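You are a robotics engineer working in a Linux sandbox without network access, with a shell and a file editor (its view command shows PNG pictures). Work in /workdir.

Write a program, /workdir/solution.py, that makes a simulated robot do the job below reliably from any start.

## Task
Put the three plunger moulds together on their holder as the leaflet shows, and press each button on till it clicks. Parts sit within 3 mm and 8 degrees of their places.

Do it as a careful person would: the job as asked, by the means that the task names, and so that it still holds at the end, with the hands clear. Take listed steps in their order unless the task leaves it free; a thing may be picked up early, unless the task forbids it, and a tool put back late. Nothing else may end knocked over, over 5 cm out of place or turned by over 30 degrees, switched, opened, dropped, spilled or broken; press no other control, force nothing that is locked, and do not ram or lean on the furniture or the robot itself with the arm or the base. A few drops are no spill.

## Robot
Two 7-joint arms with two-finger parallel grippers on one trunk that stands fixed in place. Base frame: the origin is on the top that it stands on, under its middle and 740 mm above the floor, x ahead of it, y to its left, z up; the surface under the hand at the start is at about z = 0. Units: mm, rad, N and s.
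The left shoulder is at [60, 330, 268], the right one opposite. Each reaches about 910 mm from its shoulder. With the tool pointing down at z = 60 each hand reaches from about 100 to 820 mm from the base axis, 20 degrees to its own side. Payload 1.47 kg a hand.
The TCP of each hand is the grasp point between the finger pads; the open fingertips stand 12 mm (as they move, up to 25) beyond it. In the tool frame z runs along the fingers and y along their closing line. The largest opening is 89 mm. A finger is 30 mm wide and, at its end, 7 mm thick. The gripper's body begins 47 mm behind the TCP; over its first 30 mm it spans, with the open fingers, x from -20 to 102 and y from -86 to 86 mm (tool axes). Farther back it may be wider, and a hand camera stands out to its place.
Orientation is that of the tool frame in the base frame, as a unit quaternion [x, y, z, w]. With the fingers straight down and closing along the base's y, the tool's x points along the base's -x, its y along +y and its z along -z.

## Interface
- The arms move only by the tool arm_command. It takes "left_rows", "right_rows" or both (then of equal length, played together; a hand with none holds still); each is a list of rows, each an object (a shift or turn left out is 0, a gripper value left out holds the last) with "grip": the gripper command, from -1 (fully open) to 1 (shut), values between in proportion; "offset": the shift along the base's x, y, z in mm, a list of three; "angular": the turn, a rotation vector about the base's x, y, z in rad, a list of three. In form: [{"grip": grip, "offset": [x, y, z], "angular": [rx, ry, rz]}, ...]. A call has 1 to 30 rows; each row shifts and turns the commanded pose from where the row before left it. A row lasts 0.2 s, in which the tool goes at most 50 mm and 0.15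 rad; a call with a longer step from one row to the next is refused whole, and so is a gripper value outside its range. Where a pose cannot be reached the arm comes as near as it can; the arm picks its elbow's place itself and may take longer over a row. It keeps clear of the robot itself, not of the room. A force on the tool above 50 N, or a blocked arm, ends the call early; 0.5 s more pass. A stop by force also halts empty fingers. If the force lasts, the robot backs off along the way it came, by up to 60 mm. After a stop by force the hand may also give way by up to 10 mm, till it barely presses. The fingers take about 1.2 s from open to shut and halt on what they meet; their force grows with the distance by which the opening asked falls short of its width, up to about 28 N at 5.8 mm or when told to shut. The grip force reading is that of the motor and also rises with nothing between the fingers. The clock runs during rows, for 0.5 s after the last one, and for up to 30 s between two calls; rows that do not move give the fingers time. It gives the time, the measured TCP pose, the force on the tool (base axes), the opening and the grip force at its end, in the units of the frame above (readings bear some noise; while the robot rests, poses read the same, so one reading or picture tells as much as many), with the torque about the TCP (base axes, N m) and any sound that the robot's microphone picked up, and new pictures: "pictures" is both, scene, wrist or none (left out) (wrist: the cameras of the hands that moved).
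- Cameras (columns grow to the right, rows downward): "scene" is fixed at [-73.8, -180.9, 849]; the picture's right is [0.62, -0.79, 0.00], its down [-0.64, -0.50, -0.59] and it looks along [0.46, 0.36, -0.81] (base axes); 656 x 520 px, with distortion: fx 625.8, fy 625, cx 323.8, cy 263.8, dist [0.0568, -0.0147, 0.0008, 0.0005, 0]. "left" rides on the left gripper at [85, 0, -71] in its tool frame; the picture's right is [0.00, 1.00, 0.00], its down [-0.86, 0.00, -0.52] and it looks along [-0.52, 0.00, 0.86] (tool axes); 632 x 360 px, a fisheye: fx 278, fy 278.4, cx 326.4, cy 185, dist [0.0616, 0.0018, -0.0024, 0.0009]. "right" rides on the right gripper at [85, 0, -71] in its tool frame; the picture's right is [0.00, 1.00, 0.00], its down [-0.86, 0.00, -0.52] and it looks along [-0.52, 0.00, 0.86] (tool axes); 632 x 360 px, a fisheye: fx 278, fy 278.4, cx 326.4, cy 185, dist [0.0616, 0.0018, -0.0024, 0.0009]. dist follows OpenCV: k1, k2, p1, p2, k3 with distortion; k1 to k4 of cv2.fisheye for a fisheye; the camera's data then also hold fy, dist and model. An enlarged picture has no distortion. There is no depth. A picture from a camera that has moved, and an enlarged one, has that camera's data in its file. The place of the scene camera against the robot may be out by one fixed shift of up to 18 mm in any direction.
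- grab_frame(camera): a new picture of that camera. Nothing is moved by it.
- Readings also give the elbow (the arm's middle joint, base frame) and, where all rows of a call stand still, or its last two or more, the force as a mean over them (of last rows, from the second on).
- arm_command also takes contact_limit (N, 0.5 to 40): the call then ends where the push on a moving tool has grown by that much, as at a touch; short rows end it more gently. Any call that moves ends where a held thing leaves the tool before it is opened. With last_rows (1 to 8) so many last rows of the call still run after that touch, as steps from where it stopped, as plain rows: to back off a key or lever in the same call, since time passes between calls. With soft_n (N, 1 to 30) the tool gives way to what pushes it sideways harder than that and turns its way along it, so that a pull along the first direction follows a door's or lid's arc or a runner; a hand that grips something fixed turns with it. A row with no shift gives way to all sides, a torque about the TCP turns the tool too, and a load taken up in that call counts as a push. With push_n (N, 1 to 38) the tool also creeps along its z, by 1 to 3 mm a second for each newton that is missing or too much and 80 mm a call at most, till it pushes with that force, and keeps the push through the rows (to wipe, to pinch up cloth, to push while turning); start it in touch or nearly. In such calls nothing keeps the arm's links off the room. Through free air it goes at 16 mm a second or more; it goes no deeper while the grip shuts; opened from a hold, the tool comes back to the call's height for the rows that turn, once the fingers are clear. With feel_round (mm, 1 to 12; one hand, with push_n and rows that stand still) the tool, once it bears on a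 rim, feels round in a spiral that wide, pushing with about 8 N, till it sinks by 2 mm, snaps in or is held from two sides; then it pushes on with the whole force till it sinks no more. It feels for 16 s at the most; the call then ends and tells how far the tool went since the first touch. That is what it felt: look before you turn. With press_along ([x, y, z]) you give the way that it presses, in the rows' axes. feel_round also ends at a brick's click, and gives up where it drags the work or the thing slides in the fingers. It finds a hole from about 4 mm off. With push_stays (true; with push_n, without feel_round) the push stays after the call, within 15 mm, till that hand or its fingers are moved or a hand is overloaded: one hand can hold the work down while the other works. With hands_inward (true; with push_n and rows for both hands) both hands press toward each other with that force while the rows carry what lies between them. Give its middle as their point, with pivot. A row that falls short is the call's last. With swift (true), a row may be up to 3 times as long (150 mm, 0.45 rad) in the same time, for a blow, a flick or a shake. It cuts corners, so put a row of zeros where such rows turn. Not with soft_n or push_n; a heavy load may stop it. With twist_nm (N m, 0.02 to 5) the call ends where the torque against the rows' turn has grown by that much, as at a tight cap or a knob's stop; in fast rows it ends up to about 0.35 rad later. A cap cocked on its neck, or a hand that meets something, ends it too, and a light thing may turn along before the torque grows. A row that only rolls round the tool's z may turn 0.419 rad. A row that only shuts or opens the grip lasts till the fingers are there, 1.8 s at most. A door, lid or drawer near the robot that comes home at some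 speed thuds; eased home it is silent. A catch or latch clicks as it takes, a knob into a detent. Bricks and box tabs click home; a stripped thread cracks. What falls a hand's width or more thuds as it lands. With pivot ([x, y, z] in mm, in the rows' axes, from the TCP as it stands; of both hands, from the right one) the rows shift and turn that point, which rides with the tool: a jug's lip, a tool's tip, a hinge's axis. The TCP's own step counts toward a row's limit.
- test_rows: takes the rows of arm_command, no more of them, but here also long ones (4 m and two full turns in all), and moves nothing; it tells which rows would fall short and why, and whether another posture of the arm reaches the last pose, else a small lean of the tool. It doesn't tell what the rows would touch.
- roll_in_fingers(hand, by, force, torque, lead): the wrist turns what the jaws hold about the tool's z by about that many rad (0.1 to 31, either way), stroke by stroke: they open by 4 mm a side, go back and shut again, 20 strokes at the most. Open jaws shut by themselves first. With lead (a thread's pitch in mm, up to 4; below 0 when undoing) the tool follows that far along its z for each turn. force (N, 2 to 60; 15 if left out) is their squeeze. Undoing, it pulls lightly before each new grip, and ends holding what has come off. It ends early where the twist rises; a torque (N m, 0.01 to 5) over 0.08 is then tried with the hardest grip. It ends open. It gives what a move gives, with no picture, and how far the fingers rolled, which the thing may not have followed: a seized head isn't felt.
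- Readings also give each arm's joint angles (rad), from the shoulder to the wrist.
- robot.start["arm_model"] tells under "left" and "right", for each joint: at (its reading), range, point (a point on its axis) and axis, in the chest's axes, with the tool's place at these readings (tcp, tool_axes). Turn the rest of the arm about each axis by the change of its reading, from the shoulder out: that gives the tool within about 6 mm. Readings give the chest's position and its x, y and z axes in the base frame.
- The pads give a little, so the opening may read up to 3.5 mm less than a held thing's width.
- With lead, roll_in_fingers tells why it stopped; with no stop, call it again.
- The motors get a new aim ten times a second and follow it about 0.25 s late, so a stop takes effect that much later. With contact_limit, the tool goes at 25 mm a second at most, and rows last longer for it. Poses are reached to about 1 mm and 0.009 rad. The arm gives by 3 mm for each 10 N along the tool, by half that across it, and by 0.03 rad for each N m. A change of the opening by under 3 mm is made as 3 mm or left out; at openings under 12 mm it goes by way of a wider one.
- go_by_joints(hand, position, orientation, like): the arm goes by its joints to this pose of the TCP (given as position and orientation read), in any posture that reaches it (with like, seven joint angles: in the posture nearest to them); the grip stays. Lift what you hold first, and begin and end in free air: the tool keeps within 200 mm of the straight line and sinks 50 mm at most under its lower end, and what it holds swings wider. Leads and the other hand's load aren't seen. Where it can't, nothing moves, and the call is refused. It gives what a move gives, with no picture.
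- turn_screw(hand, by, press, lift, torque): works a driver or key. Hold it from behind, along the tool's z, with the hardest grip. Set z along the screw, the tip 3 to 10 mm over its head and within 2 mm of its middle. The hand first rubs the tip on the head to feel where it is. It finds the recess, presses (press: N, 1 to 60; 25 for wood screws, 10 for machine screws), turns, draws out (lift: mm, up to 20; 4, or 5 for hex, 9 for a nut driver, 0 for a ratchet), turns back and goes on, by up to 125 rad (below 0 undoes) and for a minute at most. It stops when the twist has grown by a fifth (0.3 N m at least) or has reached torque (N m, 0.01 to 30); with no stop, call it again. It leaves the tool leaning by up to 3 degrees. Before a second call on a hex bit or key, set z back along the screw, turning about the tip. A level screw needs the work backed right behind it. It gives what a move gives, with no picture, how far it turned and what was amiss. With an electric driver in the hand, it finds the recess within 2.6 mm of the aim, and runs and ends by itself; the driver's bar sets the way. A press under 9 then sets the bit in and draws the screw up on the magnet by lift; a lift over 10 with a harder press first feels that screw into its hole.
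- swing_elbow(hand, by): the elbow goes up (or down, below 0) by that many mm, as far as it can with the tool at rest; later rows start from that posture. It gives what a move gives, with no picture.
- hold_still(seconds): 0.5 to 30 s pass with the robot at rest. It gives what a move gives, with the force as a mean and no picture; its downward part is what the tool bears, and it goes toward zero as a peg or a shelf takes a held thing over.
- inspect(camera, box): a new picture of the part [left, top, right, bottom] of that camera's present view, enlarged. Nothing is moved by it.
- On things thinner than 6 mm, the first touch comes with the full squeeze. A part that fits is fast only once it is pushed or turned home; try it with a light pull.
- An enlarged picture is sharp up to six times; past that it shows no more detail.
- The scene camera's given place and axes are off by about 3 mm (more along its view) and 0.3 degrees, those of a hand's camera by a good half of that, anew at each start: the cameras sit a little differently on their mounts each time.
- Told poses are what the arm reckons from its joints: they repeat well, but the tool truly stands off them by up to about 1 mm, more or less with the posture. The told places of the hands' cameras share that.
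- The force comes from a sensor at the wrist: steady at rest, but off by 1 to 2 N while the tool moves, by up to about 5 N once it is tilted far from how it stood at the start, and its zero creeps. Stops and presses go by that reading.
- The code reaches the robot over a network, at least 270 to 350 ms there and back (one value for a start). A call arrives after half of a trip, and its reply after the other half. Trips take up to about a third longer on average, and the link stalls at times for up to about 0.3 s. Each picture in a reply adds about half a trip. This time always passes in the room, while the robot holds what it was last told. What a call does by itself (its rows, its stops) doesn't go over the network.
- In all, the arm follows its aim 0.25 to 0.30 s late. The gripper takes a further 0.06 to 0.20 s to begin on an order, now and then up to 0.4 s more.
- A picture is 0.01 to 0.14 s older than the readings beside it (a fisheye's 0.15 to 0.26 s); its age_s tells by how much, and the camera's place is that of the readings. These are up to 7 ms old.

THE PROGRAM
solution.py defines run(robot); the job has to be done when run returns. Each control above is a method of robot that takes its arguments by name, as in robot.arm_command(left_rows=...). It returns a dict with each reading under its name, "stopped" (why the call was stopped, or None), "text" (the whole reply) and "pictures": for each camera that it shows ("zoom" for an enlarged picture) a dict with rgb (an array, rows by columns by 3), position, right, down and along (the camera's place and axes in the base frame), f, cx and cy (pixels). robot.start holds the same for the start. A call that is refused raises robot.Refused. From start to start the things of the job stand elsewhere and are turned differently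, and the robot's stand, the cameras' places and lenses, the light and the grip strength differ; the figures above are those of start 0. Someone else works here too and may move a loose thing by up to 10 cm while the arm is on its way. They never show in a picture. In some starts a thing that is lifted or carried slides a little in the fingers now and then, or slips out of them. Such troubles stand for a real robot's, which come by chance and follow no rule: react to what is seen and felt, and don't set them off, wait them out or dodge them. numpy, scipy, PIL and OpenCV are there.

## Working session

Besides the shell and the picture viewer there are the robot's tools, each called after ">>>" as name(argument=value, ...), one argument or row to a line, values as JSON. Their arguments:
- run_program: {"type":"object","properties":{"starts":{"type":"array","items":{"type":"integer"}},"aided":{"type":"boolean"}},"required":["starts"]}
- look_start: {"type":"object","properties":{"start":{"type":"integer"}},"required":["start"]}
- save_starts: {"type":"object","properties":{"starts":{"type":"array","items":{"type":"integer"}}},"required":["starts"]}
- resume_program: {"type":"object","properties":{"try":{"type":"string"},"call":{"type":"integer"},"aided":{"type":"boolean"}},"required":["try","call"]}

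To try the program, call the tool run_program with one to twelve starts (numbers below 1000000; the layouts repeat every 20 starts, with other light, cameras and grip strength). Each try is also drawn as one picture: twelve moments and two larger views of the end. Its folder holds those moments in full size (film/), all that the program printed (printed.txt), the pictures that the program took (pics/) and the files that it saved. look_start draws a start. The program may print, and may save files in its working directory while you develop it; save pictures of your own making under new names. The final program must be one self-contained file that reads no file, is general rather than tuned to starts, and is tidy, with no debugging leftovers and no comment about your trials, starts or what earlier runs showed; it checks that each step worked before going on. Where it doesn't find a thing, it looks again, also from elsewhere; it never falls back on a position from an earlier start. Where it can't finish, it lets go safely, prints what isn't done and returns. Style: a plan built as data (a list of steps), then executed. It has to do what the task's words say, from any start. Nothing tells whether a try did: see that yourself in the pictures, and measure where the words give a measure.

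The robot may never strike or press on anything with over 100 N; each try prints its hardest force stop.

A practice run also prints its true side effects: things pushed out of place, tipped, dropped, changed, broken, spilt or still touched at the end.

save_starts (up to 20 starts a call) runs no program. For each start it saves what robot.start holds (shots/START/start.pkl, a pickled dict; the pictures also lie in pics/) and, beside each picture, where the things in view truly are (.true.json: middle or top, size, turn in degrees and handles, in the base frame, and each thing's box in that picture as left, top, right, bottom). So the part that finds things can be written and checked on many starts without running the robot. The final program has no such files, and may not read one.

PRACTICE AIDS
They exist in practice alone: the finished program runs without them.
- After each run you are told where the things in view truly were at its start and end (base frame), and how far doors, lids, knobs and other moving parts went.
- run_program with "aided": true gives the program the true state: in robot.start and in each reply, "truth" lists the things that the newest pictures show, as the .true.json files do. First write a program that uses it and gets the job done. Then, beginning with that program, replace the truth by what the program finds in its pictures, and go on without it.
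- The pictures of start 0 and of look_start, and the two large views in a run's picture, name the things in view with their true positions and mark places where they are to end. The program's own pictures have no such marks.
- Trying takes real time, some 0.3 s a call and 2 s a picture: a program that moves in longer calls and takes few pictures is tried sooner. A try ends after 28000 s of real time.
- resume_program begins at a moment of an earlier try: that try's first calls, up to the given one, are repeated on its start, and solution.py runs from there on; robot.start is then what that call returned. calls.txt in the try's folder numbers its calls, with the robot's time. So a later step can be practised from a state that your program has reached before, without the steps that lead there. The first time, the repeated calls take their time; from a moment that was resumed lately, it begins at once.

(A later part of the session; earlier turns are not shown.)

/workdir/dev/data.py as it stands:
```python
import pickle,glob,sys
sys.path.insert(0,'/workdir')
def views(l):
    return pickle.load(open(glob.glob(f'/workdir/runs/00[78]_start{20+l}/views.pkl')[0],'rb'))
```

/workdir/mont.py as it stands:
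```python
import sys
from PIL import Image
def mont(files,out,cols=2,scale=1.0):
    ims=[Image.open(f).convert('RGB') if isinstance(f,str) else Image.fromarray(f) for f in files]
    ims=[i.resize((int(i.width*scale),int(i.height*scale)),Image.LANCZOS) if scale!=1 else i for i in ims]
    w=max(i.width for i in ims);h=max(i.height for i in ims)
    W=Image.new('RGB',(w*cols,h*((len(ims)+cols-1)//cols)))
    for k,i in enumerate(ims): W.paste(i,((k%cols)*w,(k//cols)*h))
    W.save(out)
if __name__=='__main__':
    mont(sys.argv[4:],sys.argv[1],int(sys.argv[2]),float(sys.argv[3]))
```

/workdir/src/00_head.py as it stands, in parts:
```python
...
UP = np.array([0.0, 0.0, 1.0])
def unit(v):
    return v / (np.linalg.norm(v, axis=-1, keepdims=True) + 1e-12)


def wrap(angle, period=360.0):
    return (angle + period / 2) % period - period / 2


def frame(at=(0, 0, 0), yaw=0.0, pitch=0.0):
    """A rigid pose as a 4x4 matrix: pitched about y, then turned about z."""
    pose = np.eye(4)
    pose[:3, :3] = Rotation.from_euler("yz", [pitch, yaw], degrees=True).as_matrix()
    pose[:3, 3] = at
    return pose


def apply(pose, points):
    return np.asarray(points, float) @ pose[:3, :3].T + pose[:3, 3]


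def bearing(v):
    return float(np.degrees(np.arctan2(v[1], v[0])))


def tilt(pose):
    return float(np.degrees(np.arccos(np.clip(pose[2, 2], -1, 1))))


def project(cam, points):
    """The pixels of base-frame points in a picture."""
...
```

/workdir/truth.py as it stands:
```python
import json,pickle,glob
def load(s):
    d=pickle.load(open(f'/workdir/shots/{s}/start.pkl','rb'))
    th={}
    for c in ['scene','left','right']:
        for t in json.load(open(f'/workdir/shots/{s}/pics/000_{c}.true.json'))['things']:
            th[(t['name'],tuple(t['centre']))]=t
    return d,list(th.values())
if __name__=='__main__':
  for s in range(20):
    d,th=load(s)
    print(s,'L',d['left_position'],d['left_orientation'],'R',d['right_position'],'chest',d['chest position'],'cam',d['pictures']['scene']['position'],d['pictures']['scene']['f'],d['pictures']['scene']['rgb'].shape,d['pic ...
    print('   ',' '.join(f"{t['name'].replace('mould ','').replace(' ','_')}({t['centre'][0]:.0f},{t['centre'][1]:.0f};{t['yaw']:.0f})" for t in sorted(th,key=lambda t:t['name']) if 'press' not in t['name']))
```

View /workdir/pics/a.png

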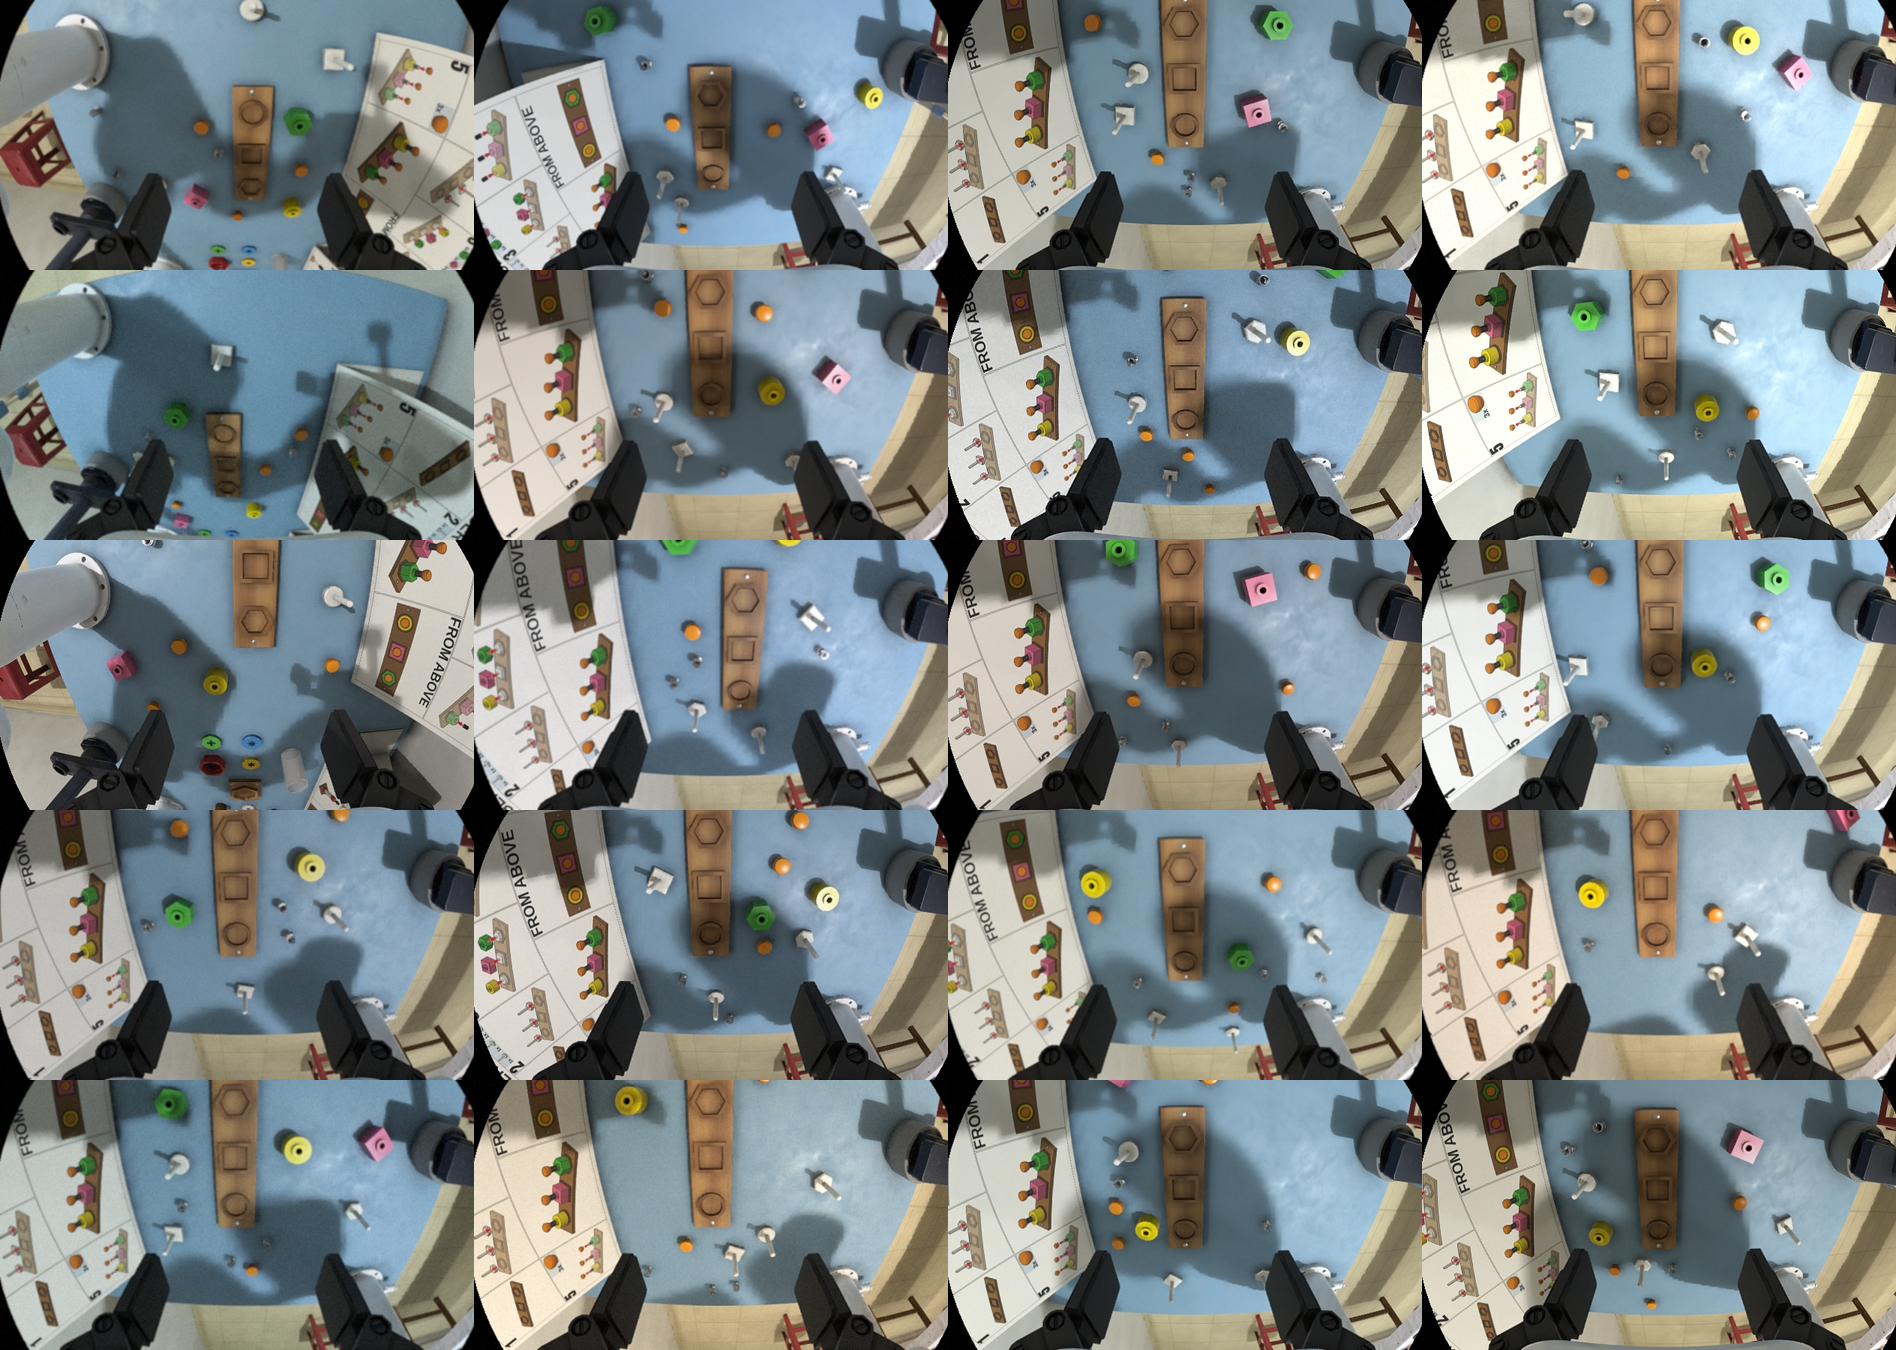

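```bash
cd /workdir && ls runs/004_start0/*.pkl runs/005_start0/*.pkl | xargs -n1 basename | tr '\n' ' '; cat dev/e4.py; python -c "
import pickle;from mont import mont
L=lambda r,n:pickle.load(open(f'runs/{r}_start0/{n}.pkl','rb'))
d=L('004','sp_-10');print(d.keys())
g=lambda d:(d['cam'] if 'cam' in d else d)['rgb']
mont([g(L('004','sp_-10')),g(L('004','sp_-100')),g(L('005','sp_pre')),g(L('005','sp_held')),g(L('005','b_pre')),g(L('005','b_held')),g(L('005','hs_held')),g(L('005','hc_held'))],'pics/a.png',4,0.7)
"
```

```text
b_-10.pkl b_-100.pkl hc_-10.pkl hc_-100.pkl holder_-180.pkl holder_-90.pkl holder_0.pkl hs_-10.pkl hs_-100.pkl rc_-10.pkl rc_-100.pkl rs_-10.pkl rs_-100.pkl sc_-10.pkl sc_-100.pkl seatH_-180.pkl seatH_-90.pkl seatH_0.pkl seatR_-180.pkl seatR_-90.pkl seatR_0.pkl seatS_-180.pkl seatS_-90.pkl seatS_0.pkl sp_-10.pkl sp_-100.pkl ss_-10.pkl ss_-100.pkl b_held.pkl b_held0.pkl b_pre.pkl b_side.pkl b_under.pkl hc_grip.pkl hc_held.pkl hc_held0.pkl hc_pre.pkl hc_side.pkl hc_under.pkl hs_held.pkl hs_held0.pkl hs_pre.pkl hs_side.pkl hs_under.pkl rc_held0.pkl rc_pre.pkl rc_side.pkl rc_under.pkl rs_grip.pkl rs_held.pkl rs_held0.pkl rs_pre.pkl rs_side.pkl rs_under.pkl sc_held.pkl sc_held0.pkl sc_pre.pkl sc_side.pkl sc_under.pkl sp_held.pkl sp_held0.pkl sp_pre.pkl sp_side.pkl sp_under.pkl import time
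def run(robot):
    x=X(robot)
    B={'left':np.array([60,330.]),'right':np.array([60,-330.])}
    def head(h,p): d=np.array(p[:2])-B[h]; return np.degrees(np.arctan2(d[1],d[0]))
    def park(h):
        s=1 if h=='left' else -1
        x.move(h,[330,s*560,300],down(head(h,[330,s*560])-100))
        x.move(h,[220,s*830,300],down(head(h,[220,s*830])-100))
    x.move('right',[400,-250,300],down(-60));x.move('left',[400,430,300],down(-60))
    spots={'right':[(70,226),(96,228),(118,196),(69,86),(75,56),(109,46),(63,-98),(93,-149),(153,-200),(183,284),(201,384),(330,370)],
           'left':[(118,196),(69,86),(75,56),(109,46),(63,-98),(93,-149),(153,-200),(183,284),(201,384),(238,366),(200,469)]}
    for h,o in (('right','left'),('left','right')):
        park(o)
        p0=np.array([330,60 if h=='right' else 100,200.]);y0=head(h,p0)-180
        x.move(h,[380,-100 if h=='right' else 300,250],down(y0+(40 if h=='right' else 70)))
        x.move(h,p0,down(y0))
        for sp in spots[h]:
            print('==',h,sp,'r',np.hypot(*(sp-B[h])).round(),'head',round(head(h,sp)))
            for pitch in (-25,0,25,45):
                line=''
                for rel in range(-330,-29,30):
                    y=head(h,sp)+rel
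                    ax=Rot.from_euler('z',y,degrees=True).apply([0,1,0])
                    rows=[{'angular':[0,0,float(np.radians(y-y0))],'grip':0.1,'offset':[float(v) for v in (np.array([*sp,200])-p0)*.3]},{'angular':[float(v) for v in ax*np.radians(pitch)],'offset':[float(v) for v in (np.array([*sp,140])-p0)-(np.array([*sp,200])-p0)*.3]},{'offset':[0,0,-108]}]
                    r=robot.test_rows(**{h+'_rows':rows}); t=r['text']
                    ok='short' not in t
                    line+='O' if ok else ('b' if "robot's body" in t else 'a' if 'other arm' in t else 'j' if 'joint' in t else 'r' if 'reach' in t.split(';')[0] else '?')
                    line+=' ' if ok or 'no clear posture' in t else '+'
                    x.log.append((h,sp,pitch,rel,t))
                print('%4d'%pitch,line)
    pickle.dump(x.log,open('log.pkl','wb'))
dict_keys(['cam', 'r', 'P', 'box', 'hand'])
```

View /workdir/pics/a.png

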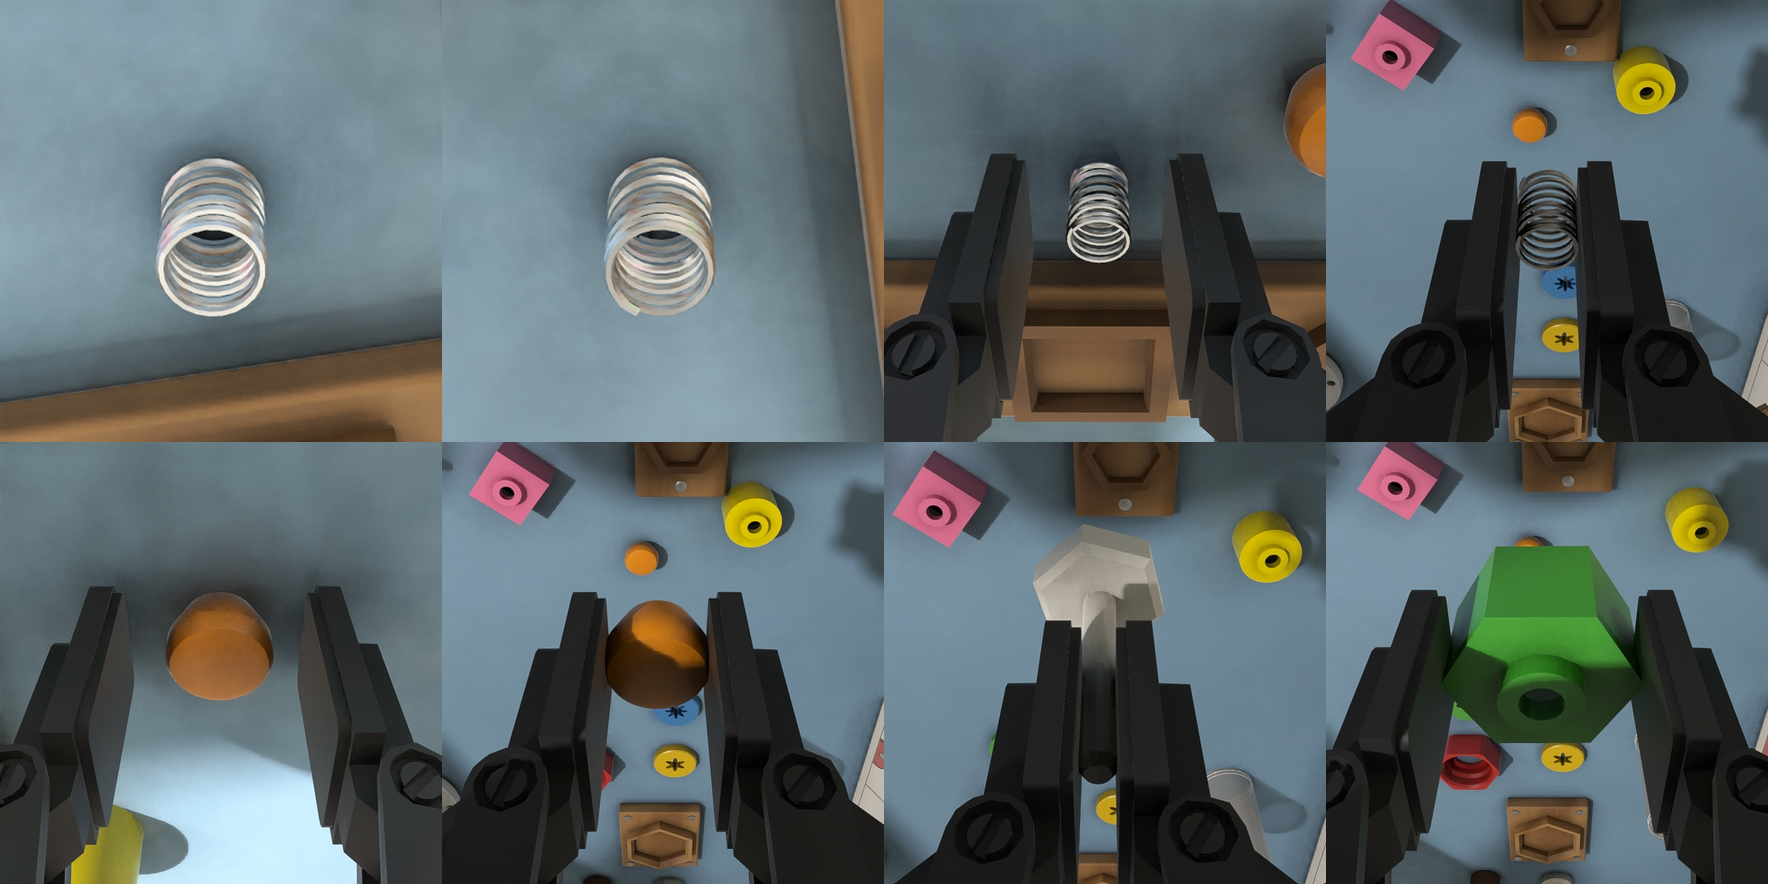

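```bash
cd /workdir && cat dev/dims4.py dev/dims3.py | head -80; python - <<'E'
import pickle
d=pickle.load(open('runs/005_start0/hs_held.pkl','rb'));print(d.keys(),d['r'].keys(), {k:v for k,v in d['cam'].items() if k!='rgb'})
E
```

```text
import sys,pickle; sys.path.insert(0,'/workdir/dev'); sys.path.insert(0,'/workdir')
from fit import *
from mont import mont
from scipy.optimize import minimize
def L(run,n):
    d=pickle.load(open(f'/workdir/runs/{run}/{n}.pkl','rb')); return d['cam'],d['r']
def NM(f,q,st,**k):
    return minimize(f,q,method='Nelder-Mead',options=dict(initial_simplex=q+np.vstack([np.zeros(len(q)),np.eye(len(q))*st]),xatol=.01,fatol=1e-5,**k)).x
def mk(d):
    t,h,ro,ri,sp,hw,hl=d
    S=((ROUND,sp),(4,0),(6,-sp))
    return Shape([(4,[(hw,0),(hw,t)],0,hl-hw)]+[(s,[(ro,t),(ro,h)],x) for s,x in S],[(s,[(ri,h)],x) for s,x in S],spacing=2)
views=[[L('004_start0',f'{n}_{y}')[0] for n in ('seatR','seatS','seatH','holder')] for y in (0,-90,-180)]
best=[]
for h0,t0 in ((15,10),(17,12),(19,13)):
  k=(180-h0)/(180-13.2)
  d=np.array([t0,h0,22.3*k,17*k,76.8*k,29.8,118]); sh=mk(d)
  poses=[np.array([342,141,90.]) for v in views]
  for sg in (6,3,1.5,1.3):
    Ss=[[tensor(c['rgb'],max(1,sg*c['f']/1400)) for c in v] for v in views]
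    def sc(s,q,v,S): return sum(score(s,Rz(q[2]),[*q[:2],.8],c,SS,.05) for c,SS in zip(v,S))
    for i,v in enumerate(views):
        f=lambda q:-sc(sh,q,v,Ss[i])
        if sg==6: poses[i]=min((poses[i]+[a,b,0] for a in np.arange(-3,3.1,1) for b in np.arange(-3,3.1,1)),key=f)
        poses[i]=NM(f,poses[i],sg*.1,maxfev=60)
    def g(d):
        s=mk(d); return -sum(sc(s,q,v,S) for q,v,S in zip(poses,views,Ss))
    d=NM(g,d,.1*sg,maxfev=120); sh=mk(d)
  print(g(d),d.round(2),[q.round(2) for q in poses],flush=True); best.append((g(d),list(d),poses))
_,d,poses=min(best); sh=mk(d)
mont([draw(c['rgb'],sh,Rz(q[2]),[*q[:2],.8],c) for q,v in zip(poses[:2],views) for c in v[:3]],'/workdir/pics/a.png',3,.75)
import sys,pickle; sys.path.insert(0,'/workdir/dev'); sys.path.insert(0,'/workdir')
from fit import *
from mont import mont
from scipy.optimize import minimize
def L(run,n):
    d=pickle.load(open(f'/workdir/runs/{run}/{n}.pkl','rb')); return d['cam'],d['r']
def NM(f,q,st,**k):
    return minimize(f,q,method='Nelder-Mead',options=dict(initial_simplex=q+np.vstack([np.zeros(len(q)),np.eye(len(q))*st]),xatol=.01,fatol=1e-5,**k)).x
def cup(s): return lambda d: Shape([(s,[(d[0],0),(d[0],d[1])]),(ROUND,[(d[2],d[1]),(d[2],d[4])])],[(ROUND,[(d[3],d[4])])])
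if sys.argv[1]=='cups':
  T={'hc':([413,204],88,cup(6),[18.65,25,9,4.7,30]),'rc':([431,3],0,cup(ROUND),[18.65,25,9,4.7,30]),'sc':([234,36],-37,cup(4),[18.65,25,9,4.7,30])}
  for n in T:
    xy,yaw,mk,d=T[n]
    cams=[L('004_start0',f'{n}_{y}')[0] for y in (-10,-100)]
    d=np.array(d,float); sh=mk(d)
    poses=[np.array([*xy,yaw],float) for c in cams]
    for sg in (8,4,2,1.3,1.3):
        Ss=[tensor(c['rgb'],sg) for c in cams]
        for i,c in enumerate(cams):
            f=lambda q:-score(sh,Rz(q[2]),[*q[:2],.8],c,Ss[i],.05)
            poses[i]=NM(f,poses[i],sg*.1)
        if sg<=2:
            def g(d):
                s=mk(d); return -sum(score(s,Rz(q[2]),[*q[:2],.8],c,S,.05) for q,c,S in zip(poses,cams,Ss))
            d=NM(g,d,.2,maxfev=200); sh=mk(d)
    print(n,d.round(2),[(q-[*xy,yaw]).round(2) for q in poses])
  # button silhouette from the side
  for n in ['b_side']:
    c,r=L('005_start0',n); im=c['rgb'].astype(float)
    m=(im[...,0]>1.35*im[...,2]+3)&(im[...,0]>12)
    dist=np.dot(np.array(r['right_position'])-c['position'],c['along']); k=dist/c['f']
    ys=np.where(m[:,300:340].all(1))[0]
    print('mm/px',k,ys.min(),ys.max())
    for y in range(ys.min()+4,ys.max(),8):
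        xs=np.where(m[y,160:480])[0]; print(round((y-ys.min()-5)*k,2),round((xs.max()-xs.min()+1)*k/2,2),end=' | ')
else:
  # holder: rectify each view on planes and triangulate by eye
  ims=[]
  for yaw in (0,-90,-180):
    c,r=L('004_start0',f'holder_{yaw}')
    X,Y=np.meshgrid(np.arange(20,260,.2),np.arange(300,380,.2))
    uv=project(c,np.c_[Y.ravel(),X.ravel(),np.full(X.size,14)]).reshape(*X.shape,2).astype(np.float32)
    im=cv2.remap(c['rgb'],uv[...,0],uv[...,1],cv2.INTER_CUBIC)
    im[::50,::5]=255;im[::5,::50]=255
    ims.append(im)
  mont(ims,'/workdir/pics/a.png',1,1)
dict_keys(['cam', 'r', 'P', 'box', 'hand']) dict_keys(['stopped', 'text', 'time_s', 'left_position', 'left_orientation', 'left_contact_force', 'left_torque', 'left_grip_width', 'left_gripper_force', 'left_joint angles', 'left_elbow', 'right_position', 'right_orientation', 'right_contact_force', 'right_torque', 'right_grip_width', 'right_gripper_force', 'right_joint angles', 'right_elbow', "right joints allow a turn about the tool's z of", 'chest position', 'chest axes', 'truth']) {'position': array([330.1, 185.4, 331. ]), 'right': array([ 1.0e+00, -2.5e-03,  7.0e-04]), 'down': array([-0.0025, -0.8554,  0.518 ]), 'along': array([-7.000e-04, -5.180e-01, -8.554e-01]), 'f': 838.1, 'cx': 315.4, 'cy': 168.9, 'age_s': 0.224}
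```

```bash
cd /workdir && cat > src/10_shapes.py <<'E'
# ---------------------------------------------------------------- the parts

ROUND = 48


def turned(sides, profile, shift=0.0, stretch=0.0):
    """Corner rings and face normals of a convex piece; its profile lists (apothem, height)."""
    turn = 2 * np.pi * np.arange(sides) / sides
    out = np.c_[np.cos(turn), np.sin(turn)]
    corner = np.c_[np.cos(turn + np.pi / sides), np.sin(turn + np.pi / sides)] / np.cos(np.pi / sides)
    rings = [np.c_[r * corner + np.sign(corner) * [stretch, 0] + [shift, 0], np.full(sides, z)] for r, z in profile]
    bands = [unit(np.c_[out * (z1 - z0), np.full(sides, r0 - r1)])
             for (r0, z0), (r1, z1) in zip(profile, profile[1:])]
    lid = np.tile(UP, (sides, 1))
    return rings, [-lid, *bands, lid]


def hides(solid, eye, points):
    """Which points lie behind a convex solid, given by its faces' normals and offsets."""
    normals, offsets = solid
    at_eye, at_points = normals @ eye - offsets, points @ normals.T - offsets
    crossing = at_eye / (at_eye - at_points + 1e-12)
    enters = np.where(at_eye > 0, np.where(at_points < 0, crossing, 2), 0).max(axis=1)
    leaves = np.where((at_eye <= 0) & (at_points > 0), crossing, 1).min(axis=1)
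    return enters < leaves - 1e-4


class Shape:
    """A body as points along its edges: convex solids, and rings such as the mouths of holes."""

    def __init__(self, solids=(), rings=(), spacing=1.2):
        self.solids, self.spacing, self.rows = [], spacing, []
        for corners, faces in solids:
            for k, ring in enumerate(corners):
                for i in range(len(ring)):
                    below, above = faces[k][i], faces[k + 1][i]
                    self.add(ring[i - 1], ring[i], below, above, below @ above < 0.85, len(self.solids))
                    if k:
                        beside = faces[k][(i + 1) % len(ring)]
                        self.add(corners[k - 1][i], ring[i], below, beside, len(ring) < ROUND, len(self.solids))
            normals = np.vstack(faces)
            self.solids.append((normals, (normals * np.vstack(corners[:1] + corners)).sum(axis=1)))
        for corners, _ in rings:
            for ring in corners:
                for i in range(len(ring)):
                    self.add(ring[i - 1], ring[i], UP, UP if solids else -UP, True, -1)
        self.points, self.tangents, self.face_a, self.face_b, self.sharp, self.owner = map(np.array, zip(*self.rows))
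        self.radius = np.linalg.norm(self.points[:, :2], axis=1).max()
        self.height = self.points[:, 2].max()

    def add(self, start, end, *about):
        count = max(1, round(np.linalg.norm(end - start) / self.spacing))
        self.rows += [(start + (end - start) * (i + 0.5) / count, unit(end - start), *about) for i in range(count)]

    def outline(self, eye):
        """Indices of the edge points that show from an eye given in the body's frame."""
        front_a = ((eye - self.points) * self.face_a).sum(axis=1) > 0
        front_b = ((eye - self.points) * self.face_b).sum(axis=1) > 0
        shown = np.flatnonzero((front_a != front_b) | (front_a & self.sharp))
        for index, solid in enumerate(self.solids):
            shown = shown[(self.owner[shown] == index) | ~hides(solid, eye, self.points[shown] + 0.02 * UP)]
        return shown


Seat = namedtuple("Seat", "name sides offset colour")
SEATS = [Seat("round", ROUND, 76.0, "yellow"), Seat("square", 4, 0.0, "pink"), Seat("hexagon", 6, -76.0, "green")]
HOLDER = Shape([turned(4, [(29.8, 0), (29.8, 10)], stretch=88.2)]
               + [turned(seat.sides, [(22, 10), (22, 15)], seat.offset) for seat in SEATS],
               [turned(seat.sides, [(17, 15)], seat.offset) for seat in SEATS], spacing=2.0)


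@dataclass(frozen=True)
class Kind:
    """A sort of part: how it looks, how it is held, and where it sits in its mould."""
    name: str
    colour: str
    shape: Shape
    sides: int
    width: float            # between the jaws
    hold: float             # height of the fingertips over its underside
    level: float            # height of its underside in the finished mould
    entry: float            # height of its underside where it first meets the mould
    by_flats: bool = False

    @property
    def period(self):
        return 0.0 if self.sides == ROUND else 360.0 / self.sides


def stamp_for(seat):
    shape = Shape([turned(seat.sides, [(14.2, 0), (15, 0.8), (15, 10), (13, 12)]),
                   turned(ROUND, [(4, 12), (4, 62), (2.5, 64)])])
    return Kind(seat.name + " stamp", "white", shape, seat.sides, width=8.0, hold=32.0, level=10.0, entry=15.0)


def cup_for(seat):
    shape = Shape([turned(seat.sides, [(18.7, 0), (18.7, 25)]), turned(ROUND, [(9.05, 25), (9.05, 30)])],
                  [turned(ROUND, [(4.75, 30)])])
    return Kind(seat.name + " cup", seat.colour, shape, seat.sides, width=37.4, hold=8.0, level=15.0, entry=74.0,
                by_flats=seat.sides < ROUND)


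STAMPS = {seat: stamp_for(seat) for seat in SEATS}
CUPS = {seat: cup_for(seat) for seat in SEATS}
SPRING = Kind("spring", "steel", Shape(rings=[turned(ROUND, [(6.3, z) for z in np.linspace(0.5, 19.5, 14)])]),
              ROUND, width=13.6, hold=6.0, level=45.0, entry=74.0)
BUTTON = Kind("button", "orange", Shape([turned(ROUND, [(8.7, 0), (11.7, 6.5), (12, 9), (12, 14), (10.8, 16)])]),
              ROUND, width=24.0, hold=4.0, level=65.0, entry=74.0)
KINDS = [*STAMPS.values(), *CUPS.values(), SPRING, BUTTON]


E
cat > src/20_fit.py <<'E'
# ---------------------------------------------------------------- fitting shapes to pictures

class View:
    """A picture with its edges, and the bodies (shape, pose) known to stand before the camera."""

    def __init__(self, cam, screens=()):
        self.cam, self.screens = cam, list(screens)
        self.log = np.log(cam["rgb"].astype(np.float32) + 12)
        smooth = cv2.GaussianBlur(self.log, (0, 0), 1.0)
        grey = smooth.mean(axis=2, keepdims=True)
        layers = np.dstack([grey, 1.5 * (smooth - grey)])
        gx, gy = (cv2.Sobel(layers, cv2.CV_32F, *order) / 8 for order in ((1, 0), (0, 1)))
        field = np.dstack([(gx * gx - gy * gy).sum(axis=2), 2 * (gx * gy).sum(axis=2)])
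        power = np.linalg.norm(field, axis=2)
        self.fields = {0: field / (0.03 ** 2 + cv2.dilate(power, np.ones((5, 5))))[..., None]}

    def edges(self, blur):
        """Edge strength by doubled direction, spread over about so many pixels."""
        level = int(np.clip(round(2 * np.log2(max(blur, 1.0))), 0, 10))
        if level not in self.fields:
            self.fields[level] = cv2.GaussianBlur(self.fields[0], (0, 0), 2 ** (level / 2))
        return self.fields[level]

    def shows(self, points):
        pixels = project(self.cam, points)
        seen = ((pixels > 3) & (pixels < np.array(self.log.shape[1::-1]) - 4)).all(axis=1)
        for shape, pose in self.screens:
            back = np.linalg.inv(pose)
            for solid in shape.solids:
                seen[seen] = ~hides(solid, apply(back, self.cam["position"]), apply(back, points[seen]))
        return seen

    def match(self, shape, pose, axes, steps, slack):
        """How well the shape's edges lie on the picture's after each small step, and their number."""
        shown = shape.outline(apply(np.linalg.inv(pose), self.cam["position"]))
        shown = shown[self.shows(apply(pose, shape.points[shown]))]
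        if len(shown) < 10:
            return np.zeros(len(steps)), 0
        points = apply(pose, shape.points[shown])
        pixels = project(self.cam, points)
        along = unit(project(self.cam, points + 0.05 * shape.tangents[shown] @ pose[:3, :3].T) - pixels)
        rates = np.array([project(self.cam, apply(nudge(axes, 0.1 * step), points)) - pixels for step in np.eye(6)])
        shifts = np.tensordot(steps, 10 * rates, 1)
        scale = self.cam["f"] / np.linalg.norm(points.mean(axis=0) - self.cam["position"])
        blur = np.hypot(slack * scale, 0.25 * np.sqrt((shifts ** 2).sum(axis=2).mean()))
        found = cv2.remap(self.edges(blur), (pixels + shifts).astype(np.float32), None, cv2.INTER_LINEAR)
        across = np.c_[along[:, 1] ** 2 - along[:, 0] ** 2, -2 * along[:, 0] * along[:, 1]]
        return (found * across).sum(axis=2).mean(axis=1) * max(1.0, blur), len(shown)


def nudge(axes, step):
    """The motion by a step (shift, then turn in degrees) along and about the given axes."""
    motion = frame(step[:3])
    motion[:3, :3] = Rotation.from_rotvec(step[3:], degrees=True).as_matrix()
    return axes @ motion @ np.linalg.inv(axes)


def agreement(shape, pose, views, axes=np.eye(4), steps=np.zeros((1, 6)), slack=0.25):
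    scores, counts = zip(*(view.match(shape, pose, axes, steps, slack) for view in views))
    return np.dot(counts, scores) / max(sum(counts), 1)


def fit(shape, pose, views, spread, axes=None, rounds=10, slack=0.25):
    """The best pose near a guess, and its score; spread gives the doubt along and about the axes."""
    axes = frame(apply(pose, [0, 0, shape.height / 2])) if axes is None else axes
    random = np.random.default_rng(0)
    mean, cloud = np.zeros(6), np.diag(spread).astype(float)
    for _ in range(rounds):
        steps = random.standard_normal((400, len(cloud))) @ cloud
        scores = agreement(shape, nudge(axes, mean) @ pose, views, axes, steps, slack)
        scores *= 1 - 0.01 * (((mean + steps) / np.maximum(spread, 1e-6)) ** 2).sum(axis=1)
        best = steps[np.argsort(-scores)[:30]]
        cloud = 1.15 * (best - 0.5 * best.mean(axis=0)) / np.sqrt(len(best))
        mean += best.mean(axis=0)
    pose = nudge(axes, mean) @ pose
    return pose, float(agreement(shape, pose, views, slack=slack)[0])


E
cat > dev/lib.py <<'E'
import glob,sys,pickle,time
sys.path.insert(0,'/workdir');sys.path.insert(0,'/workdir/dev')
for _f in sorted(glob.glob('/workdir/src/*.py')): exec(compile(open(_f).read(),_f,'exec'))
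from mont import mont
from data import views as survey_views
np.set_printoptions(precision=2,suppress=True,linewidth=160)
def draw(view,items,im=None,col=(255,0,0),r=0):
    im=(view.cam['rgb'] if im is None else im).copy()
    for shape,pose in items:
        s=shape.outline(apply(np.linalg.inv(pose),view.cam['position'])); P=apply(pose,shape.points[s]); P=P[view.shows(P)]
        for u in project(view.cam,P) if len(P) else []: cv2.circle(im,(int(round(u[0])),int(round(u[1]))),r,col,-1)
    return im
def L(run,n):
    d=pickle.load(open(f'/workdir/runs/{run}/{n}.pkl','rb')); return d['cam'],d['r']
def desc(p): return np.r_[p[:3,3],bearing(p[:3,0]),tilt(p)]
R_,S_,H_=SEATS
E
cat > dev/t1.py <<'E'
from lib import *
import truth
T={t['name']+str(round(t['centre'][0])):t for t in truth.load(0)[1]}
K={'rs':STAMPS[R_],'ss':STAMPS[S_],'hs':STAMPS[H_],'rc':CUPS[R_],'sc':CUPS[S_],'hc':CUPS[H_],'b':BUTTON,'sp':SPRING}
rng=np.random.default_rng(1);ims=[]
for n,k in K.items():
  for y in (-10,-100):
    d=pickle.load(open(f'/workdir/runs/004_start0/{n}_{y}.pkl','rb')); v=View(d['cam'])
    t=min(T.values(),key=lambda t:np.linalg.norm(np.array(t['centre'][:2])-d['P'][:2]))
    out=[];t0=time.time()
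    for i in range(8):
        g=frame([*(t['centre'][:2]+rng.normal(0,3,2)),0],t['yaw']+(rng.uniform(-.5,.5)*k.period/2))
        p,s=fit(k.shape,g,[v],[4,4,1,0,0,k.period/4]); e=desc(p)-[*t['centre'][:2],0,t['yaw'],0]; e[3]=wrap(e[3]); out.append([*e[:4],s])
    out=np.array(out); print(n,y,np.median(out,0),out.std(0),round((time.time()-t0)/8,2))
    ims.append(draw(v,[(k.shape,p)],r=1))
mont(ims[::2],'/workdir/pics/a.png',4,.7)
E
cd dev && python t1.py
```

```text
rs -10 [ 1.08 -0.87  1.03  0.    0.54] [0.01 0.   0.02 0.   0.  ] 0.06
rs -100 [ 0.46 -0.9   0.93  0.    0.54] [0.01 0.   0.02 0.   0.  ] 0.07
ss -10 [ 0.15 -1.38  0.95 -0.28  0.46] [0.03 0.01 0.02 0.01 0.  ] 0.07
ss -100 [-0.14 -1.06  0.64 -0.22  0.45] [0.02 0.01 0.02 0.01 0.  ] 0.07
hs -10 [ 0.57 -1.29  1.01 -0.56  0.49] [0.01 0.   0.02 0.02 0.  ] 0.07
hs -100 [-0.73  0.31  1.31 -0.25  0.49] [0.   0.01 0.02 0.01 0.  ] 0.07
rc -10 [ 1.04 -1.82  0.33  0.    1.05] [0.01 0.   0.02 0.   0.  ] 0.06
rc -100 [-0.6  -0.81  0.36  0.    1.07] [0.   0.01 0.02 0.   0.  ] 0.06
sc -10 [ 0.25 -1.37  0.91 -0.27  0.86] [0.01 0.   0.01 0.   0.  ] 0.07
sc -100 [-1.15 -0.28  0.82 -0.22  0.86] [0.   0.   0.01 0.   0.  ] 0.07
hc -10 [ 1.09 -1.25  0.81  0.17  0.92] [0.   0.   0.01 0.   0.  ] 0.06
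hc -100 [-0.46 -0.07  0.7   0.27  0.93] [0.   0.01 0.01 0.01 0.  ] 0.06
b -10 [ 0.78 -1.44 -0.76  0.    1.1 ] [0.03 0.   0.05 0.   0.  ] 0.02
b -100 [-1.11 -0.31 -0.6   0.    1.07] [0.   0.02 0.03 0.   0.  ] 0.02
sp -10 [ 1.13 -1.25  0.04  0.    0.69] [0.05 0.01 0.09 0.   0.  ] 0.09
sp -100 [-0.74 -0.92  0.19  0.    0.66] [0.01 0.05 0.08 0.   0.  ] 0.09
```

```bash
cd /workdir/dev && cat > t2.py <<'E'
from lib import *
import truth
from scipy import ndimage
X,Y=np.meshgrid(np.arange(0,600,2.),np.arange(-420,680,2.),indexing='ij')
def evidence(cam):
    log=cv2.GaussianBlur(np.log(cam['rgb'].astype(np.float32)+12),(0,0),.7)
    ch=np.dstack([log[...,2]-log[...,0],log[...,1]-.5*(log[...,0]+log[...,2])])
    blue=(ch[...,0]>.15)&(log.mean(2)>4.2)
    tab=np.median(ch[blue],0)
    return ch,tab,log.mean(2)
ims=[]
for l in map(int,sys.argv[1:]):
    best=np.full(X.shape,9.)
    for cam in survey_views(l):
        ch,tab,lum=evidence(cam); print(l,tab,end=' ')
        e=np.hypot(ch[...,0]-tab[0],2*(ch[...,1]-tab[1]))/tab[0]
        P=np.c_[X.ravel(),Y.ravel(),np.full(X.size,5)]
        uv=project(cam,P).reshape(*X.shape,2).astype(np.float32)
        m=cv2.remap(e,uv,None,cv2.INTER_LINEAR,borderValue=9)
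        d=np.linalg.norm(P-cam['position'],axis=1).reshape(X.shape)
        m[d>520]=9
        best=np.minimum(best,m)
    print()
    im=cv2.applyColorMap(np.clip(best*255,0,255).astype(np.uint8),cv2.COLORMAP_TURBO)[...,::-1].copy()
    im=cv2.resize(im,None,fx=1.7,fy=1.7,interpolation=cv2.INTER_NEAREST)
    for t in truth.load(l)[1]:
        if 'spring' in t['name']: cv2.circle(im,(int((t['centre'][1]+420)*.85),int(t['centre'][0]*.85)),14,(255,255,255),1)
    ims.append(im)
mont(ims,'/workdir/pics/a.png',2,1)
E
python t2.py 0 4 11 14 15 17
```

```text
0 [0.27 0.05] 0 [0.27 0.05] 0 [0.28 0.05] 0 [0.28 0.05] 0 [0.29 0.04] 0 [0.28 0.04] 0 [0.3  0.04] 0 [0.3  0.04] 
4 [0.4  0.08] 4 [0.41 0.08] 4 [0.43 0.07] 4 [0.43 0.07] 4 [0.29 0.03] 4 [0.27 0.03] 4 [0.3  0.03] 4 [0.3  0.03] 
11 [0.3  0.05] 11 [0.31 0.04] 11 [0.33 0.04] 11 [0.32 0.04] 11 [0.32 0.03] 11 [0.32 0.04] 11 [0.34 0.04] 11 [0.34 0.04] 
14 [0.24 0.05] 14 [0.24 0.05] 14 [0.25 0.05] 14 [0.25 0.05] 14 [0.28 0.05] 14 [0.27 0.05] 14 [0.29 0.05] 14 [0.29 0.05] 
15 [0.21 0.05] 15 [0.19 0.05] 15 [0.21 0.05] 15 [0.21 0.05] 15 [0.21 0.04] 15 [0.19 0.03] 15 [0.22 0.04] 15 [0.22 0.04] 
17 [0.32 0.05] 17 [0.3  0.04] 17 [0.31 0.05] 17 [0.32 0.05] 17 [0.18 0.05] 17 [0.18 0.04] 17 [0.19 0.05] 17 [0.19 0.05] 
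```

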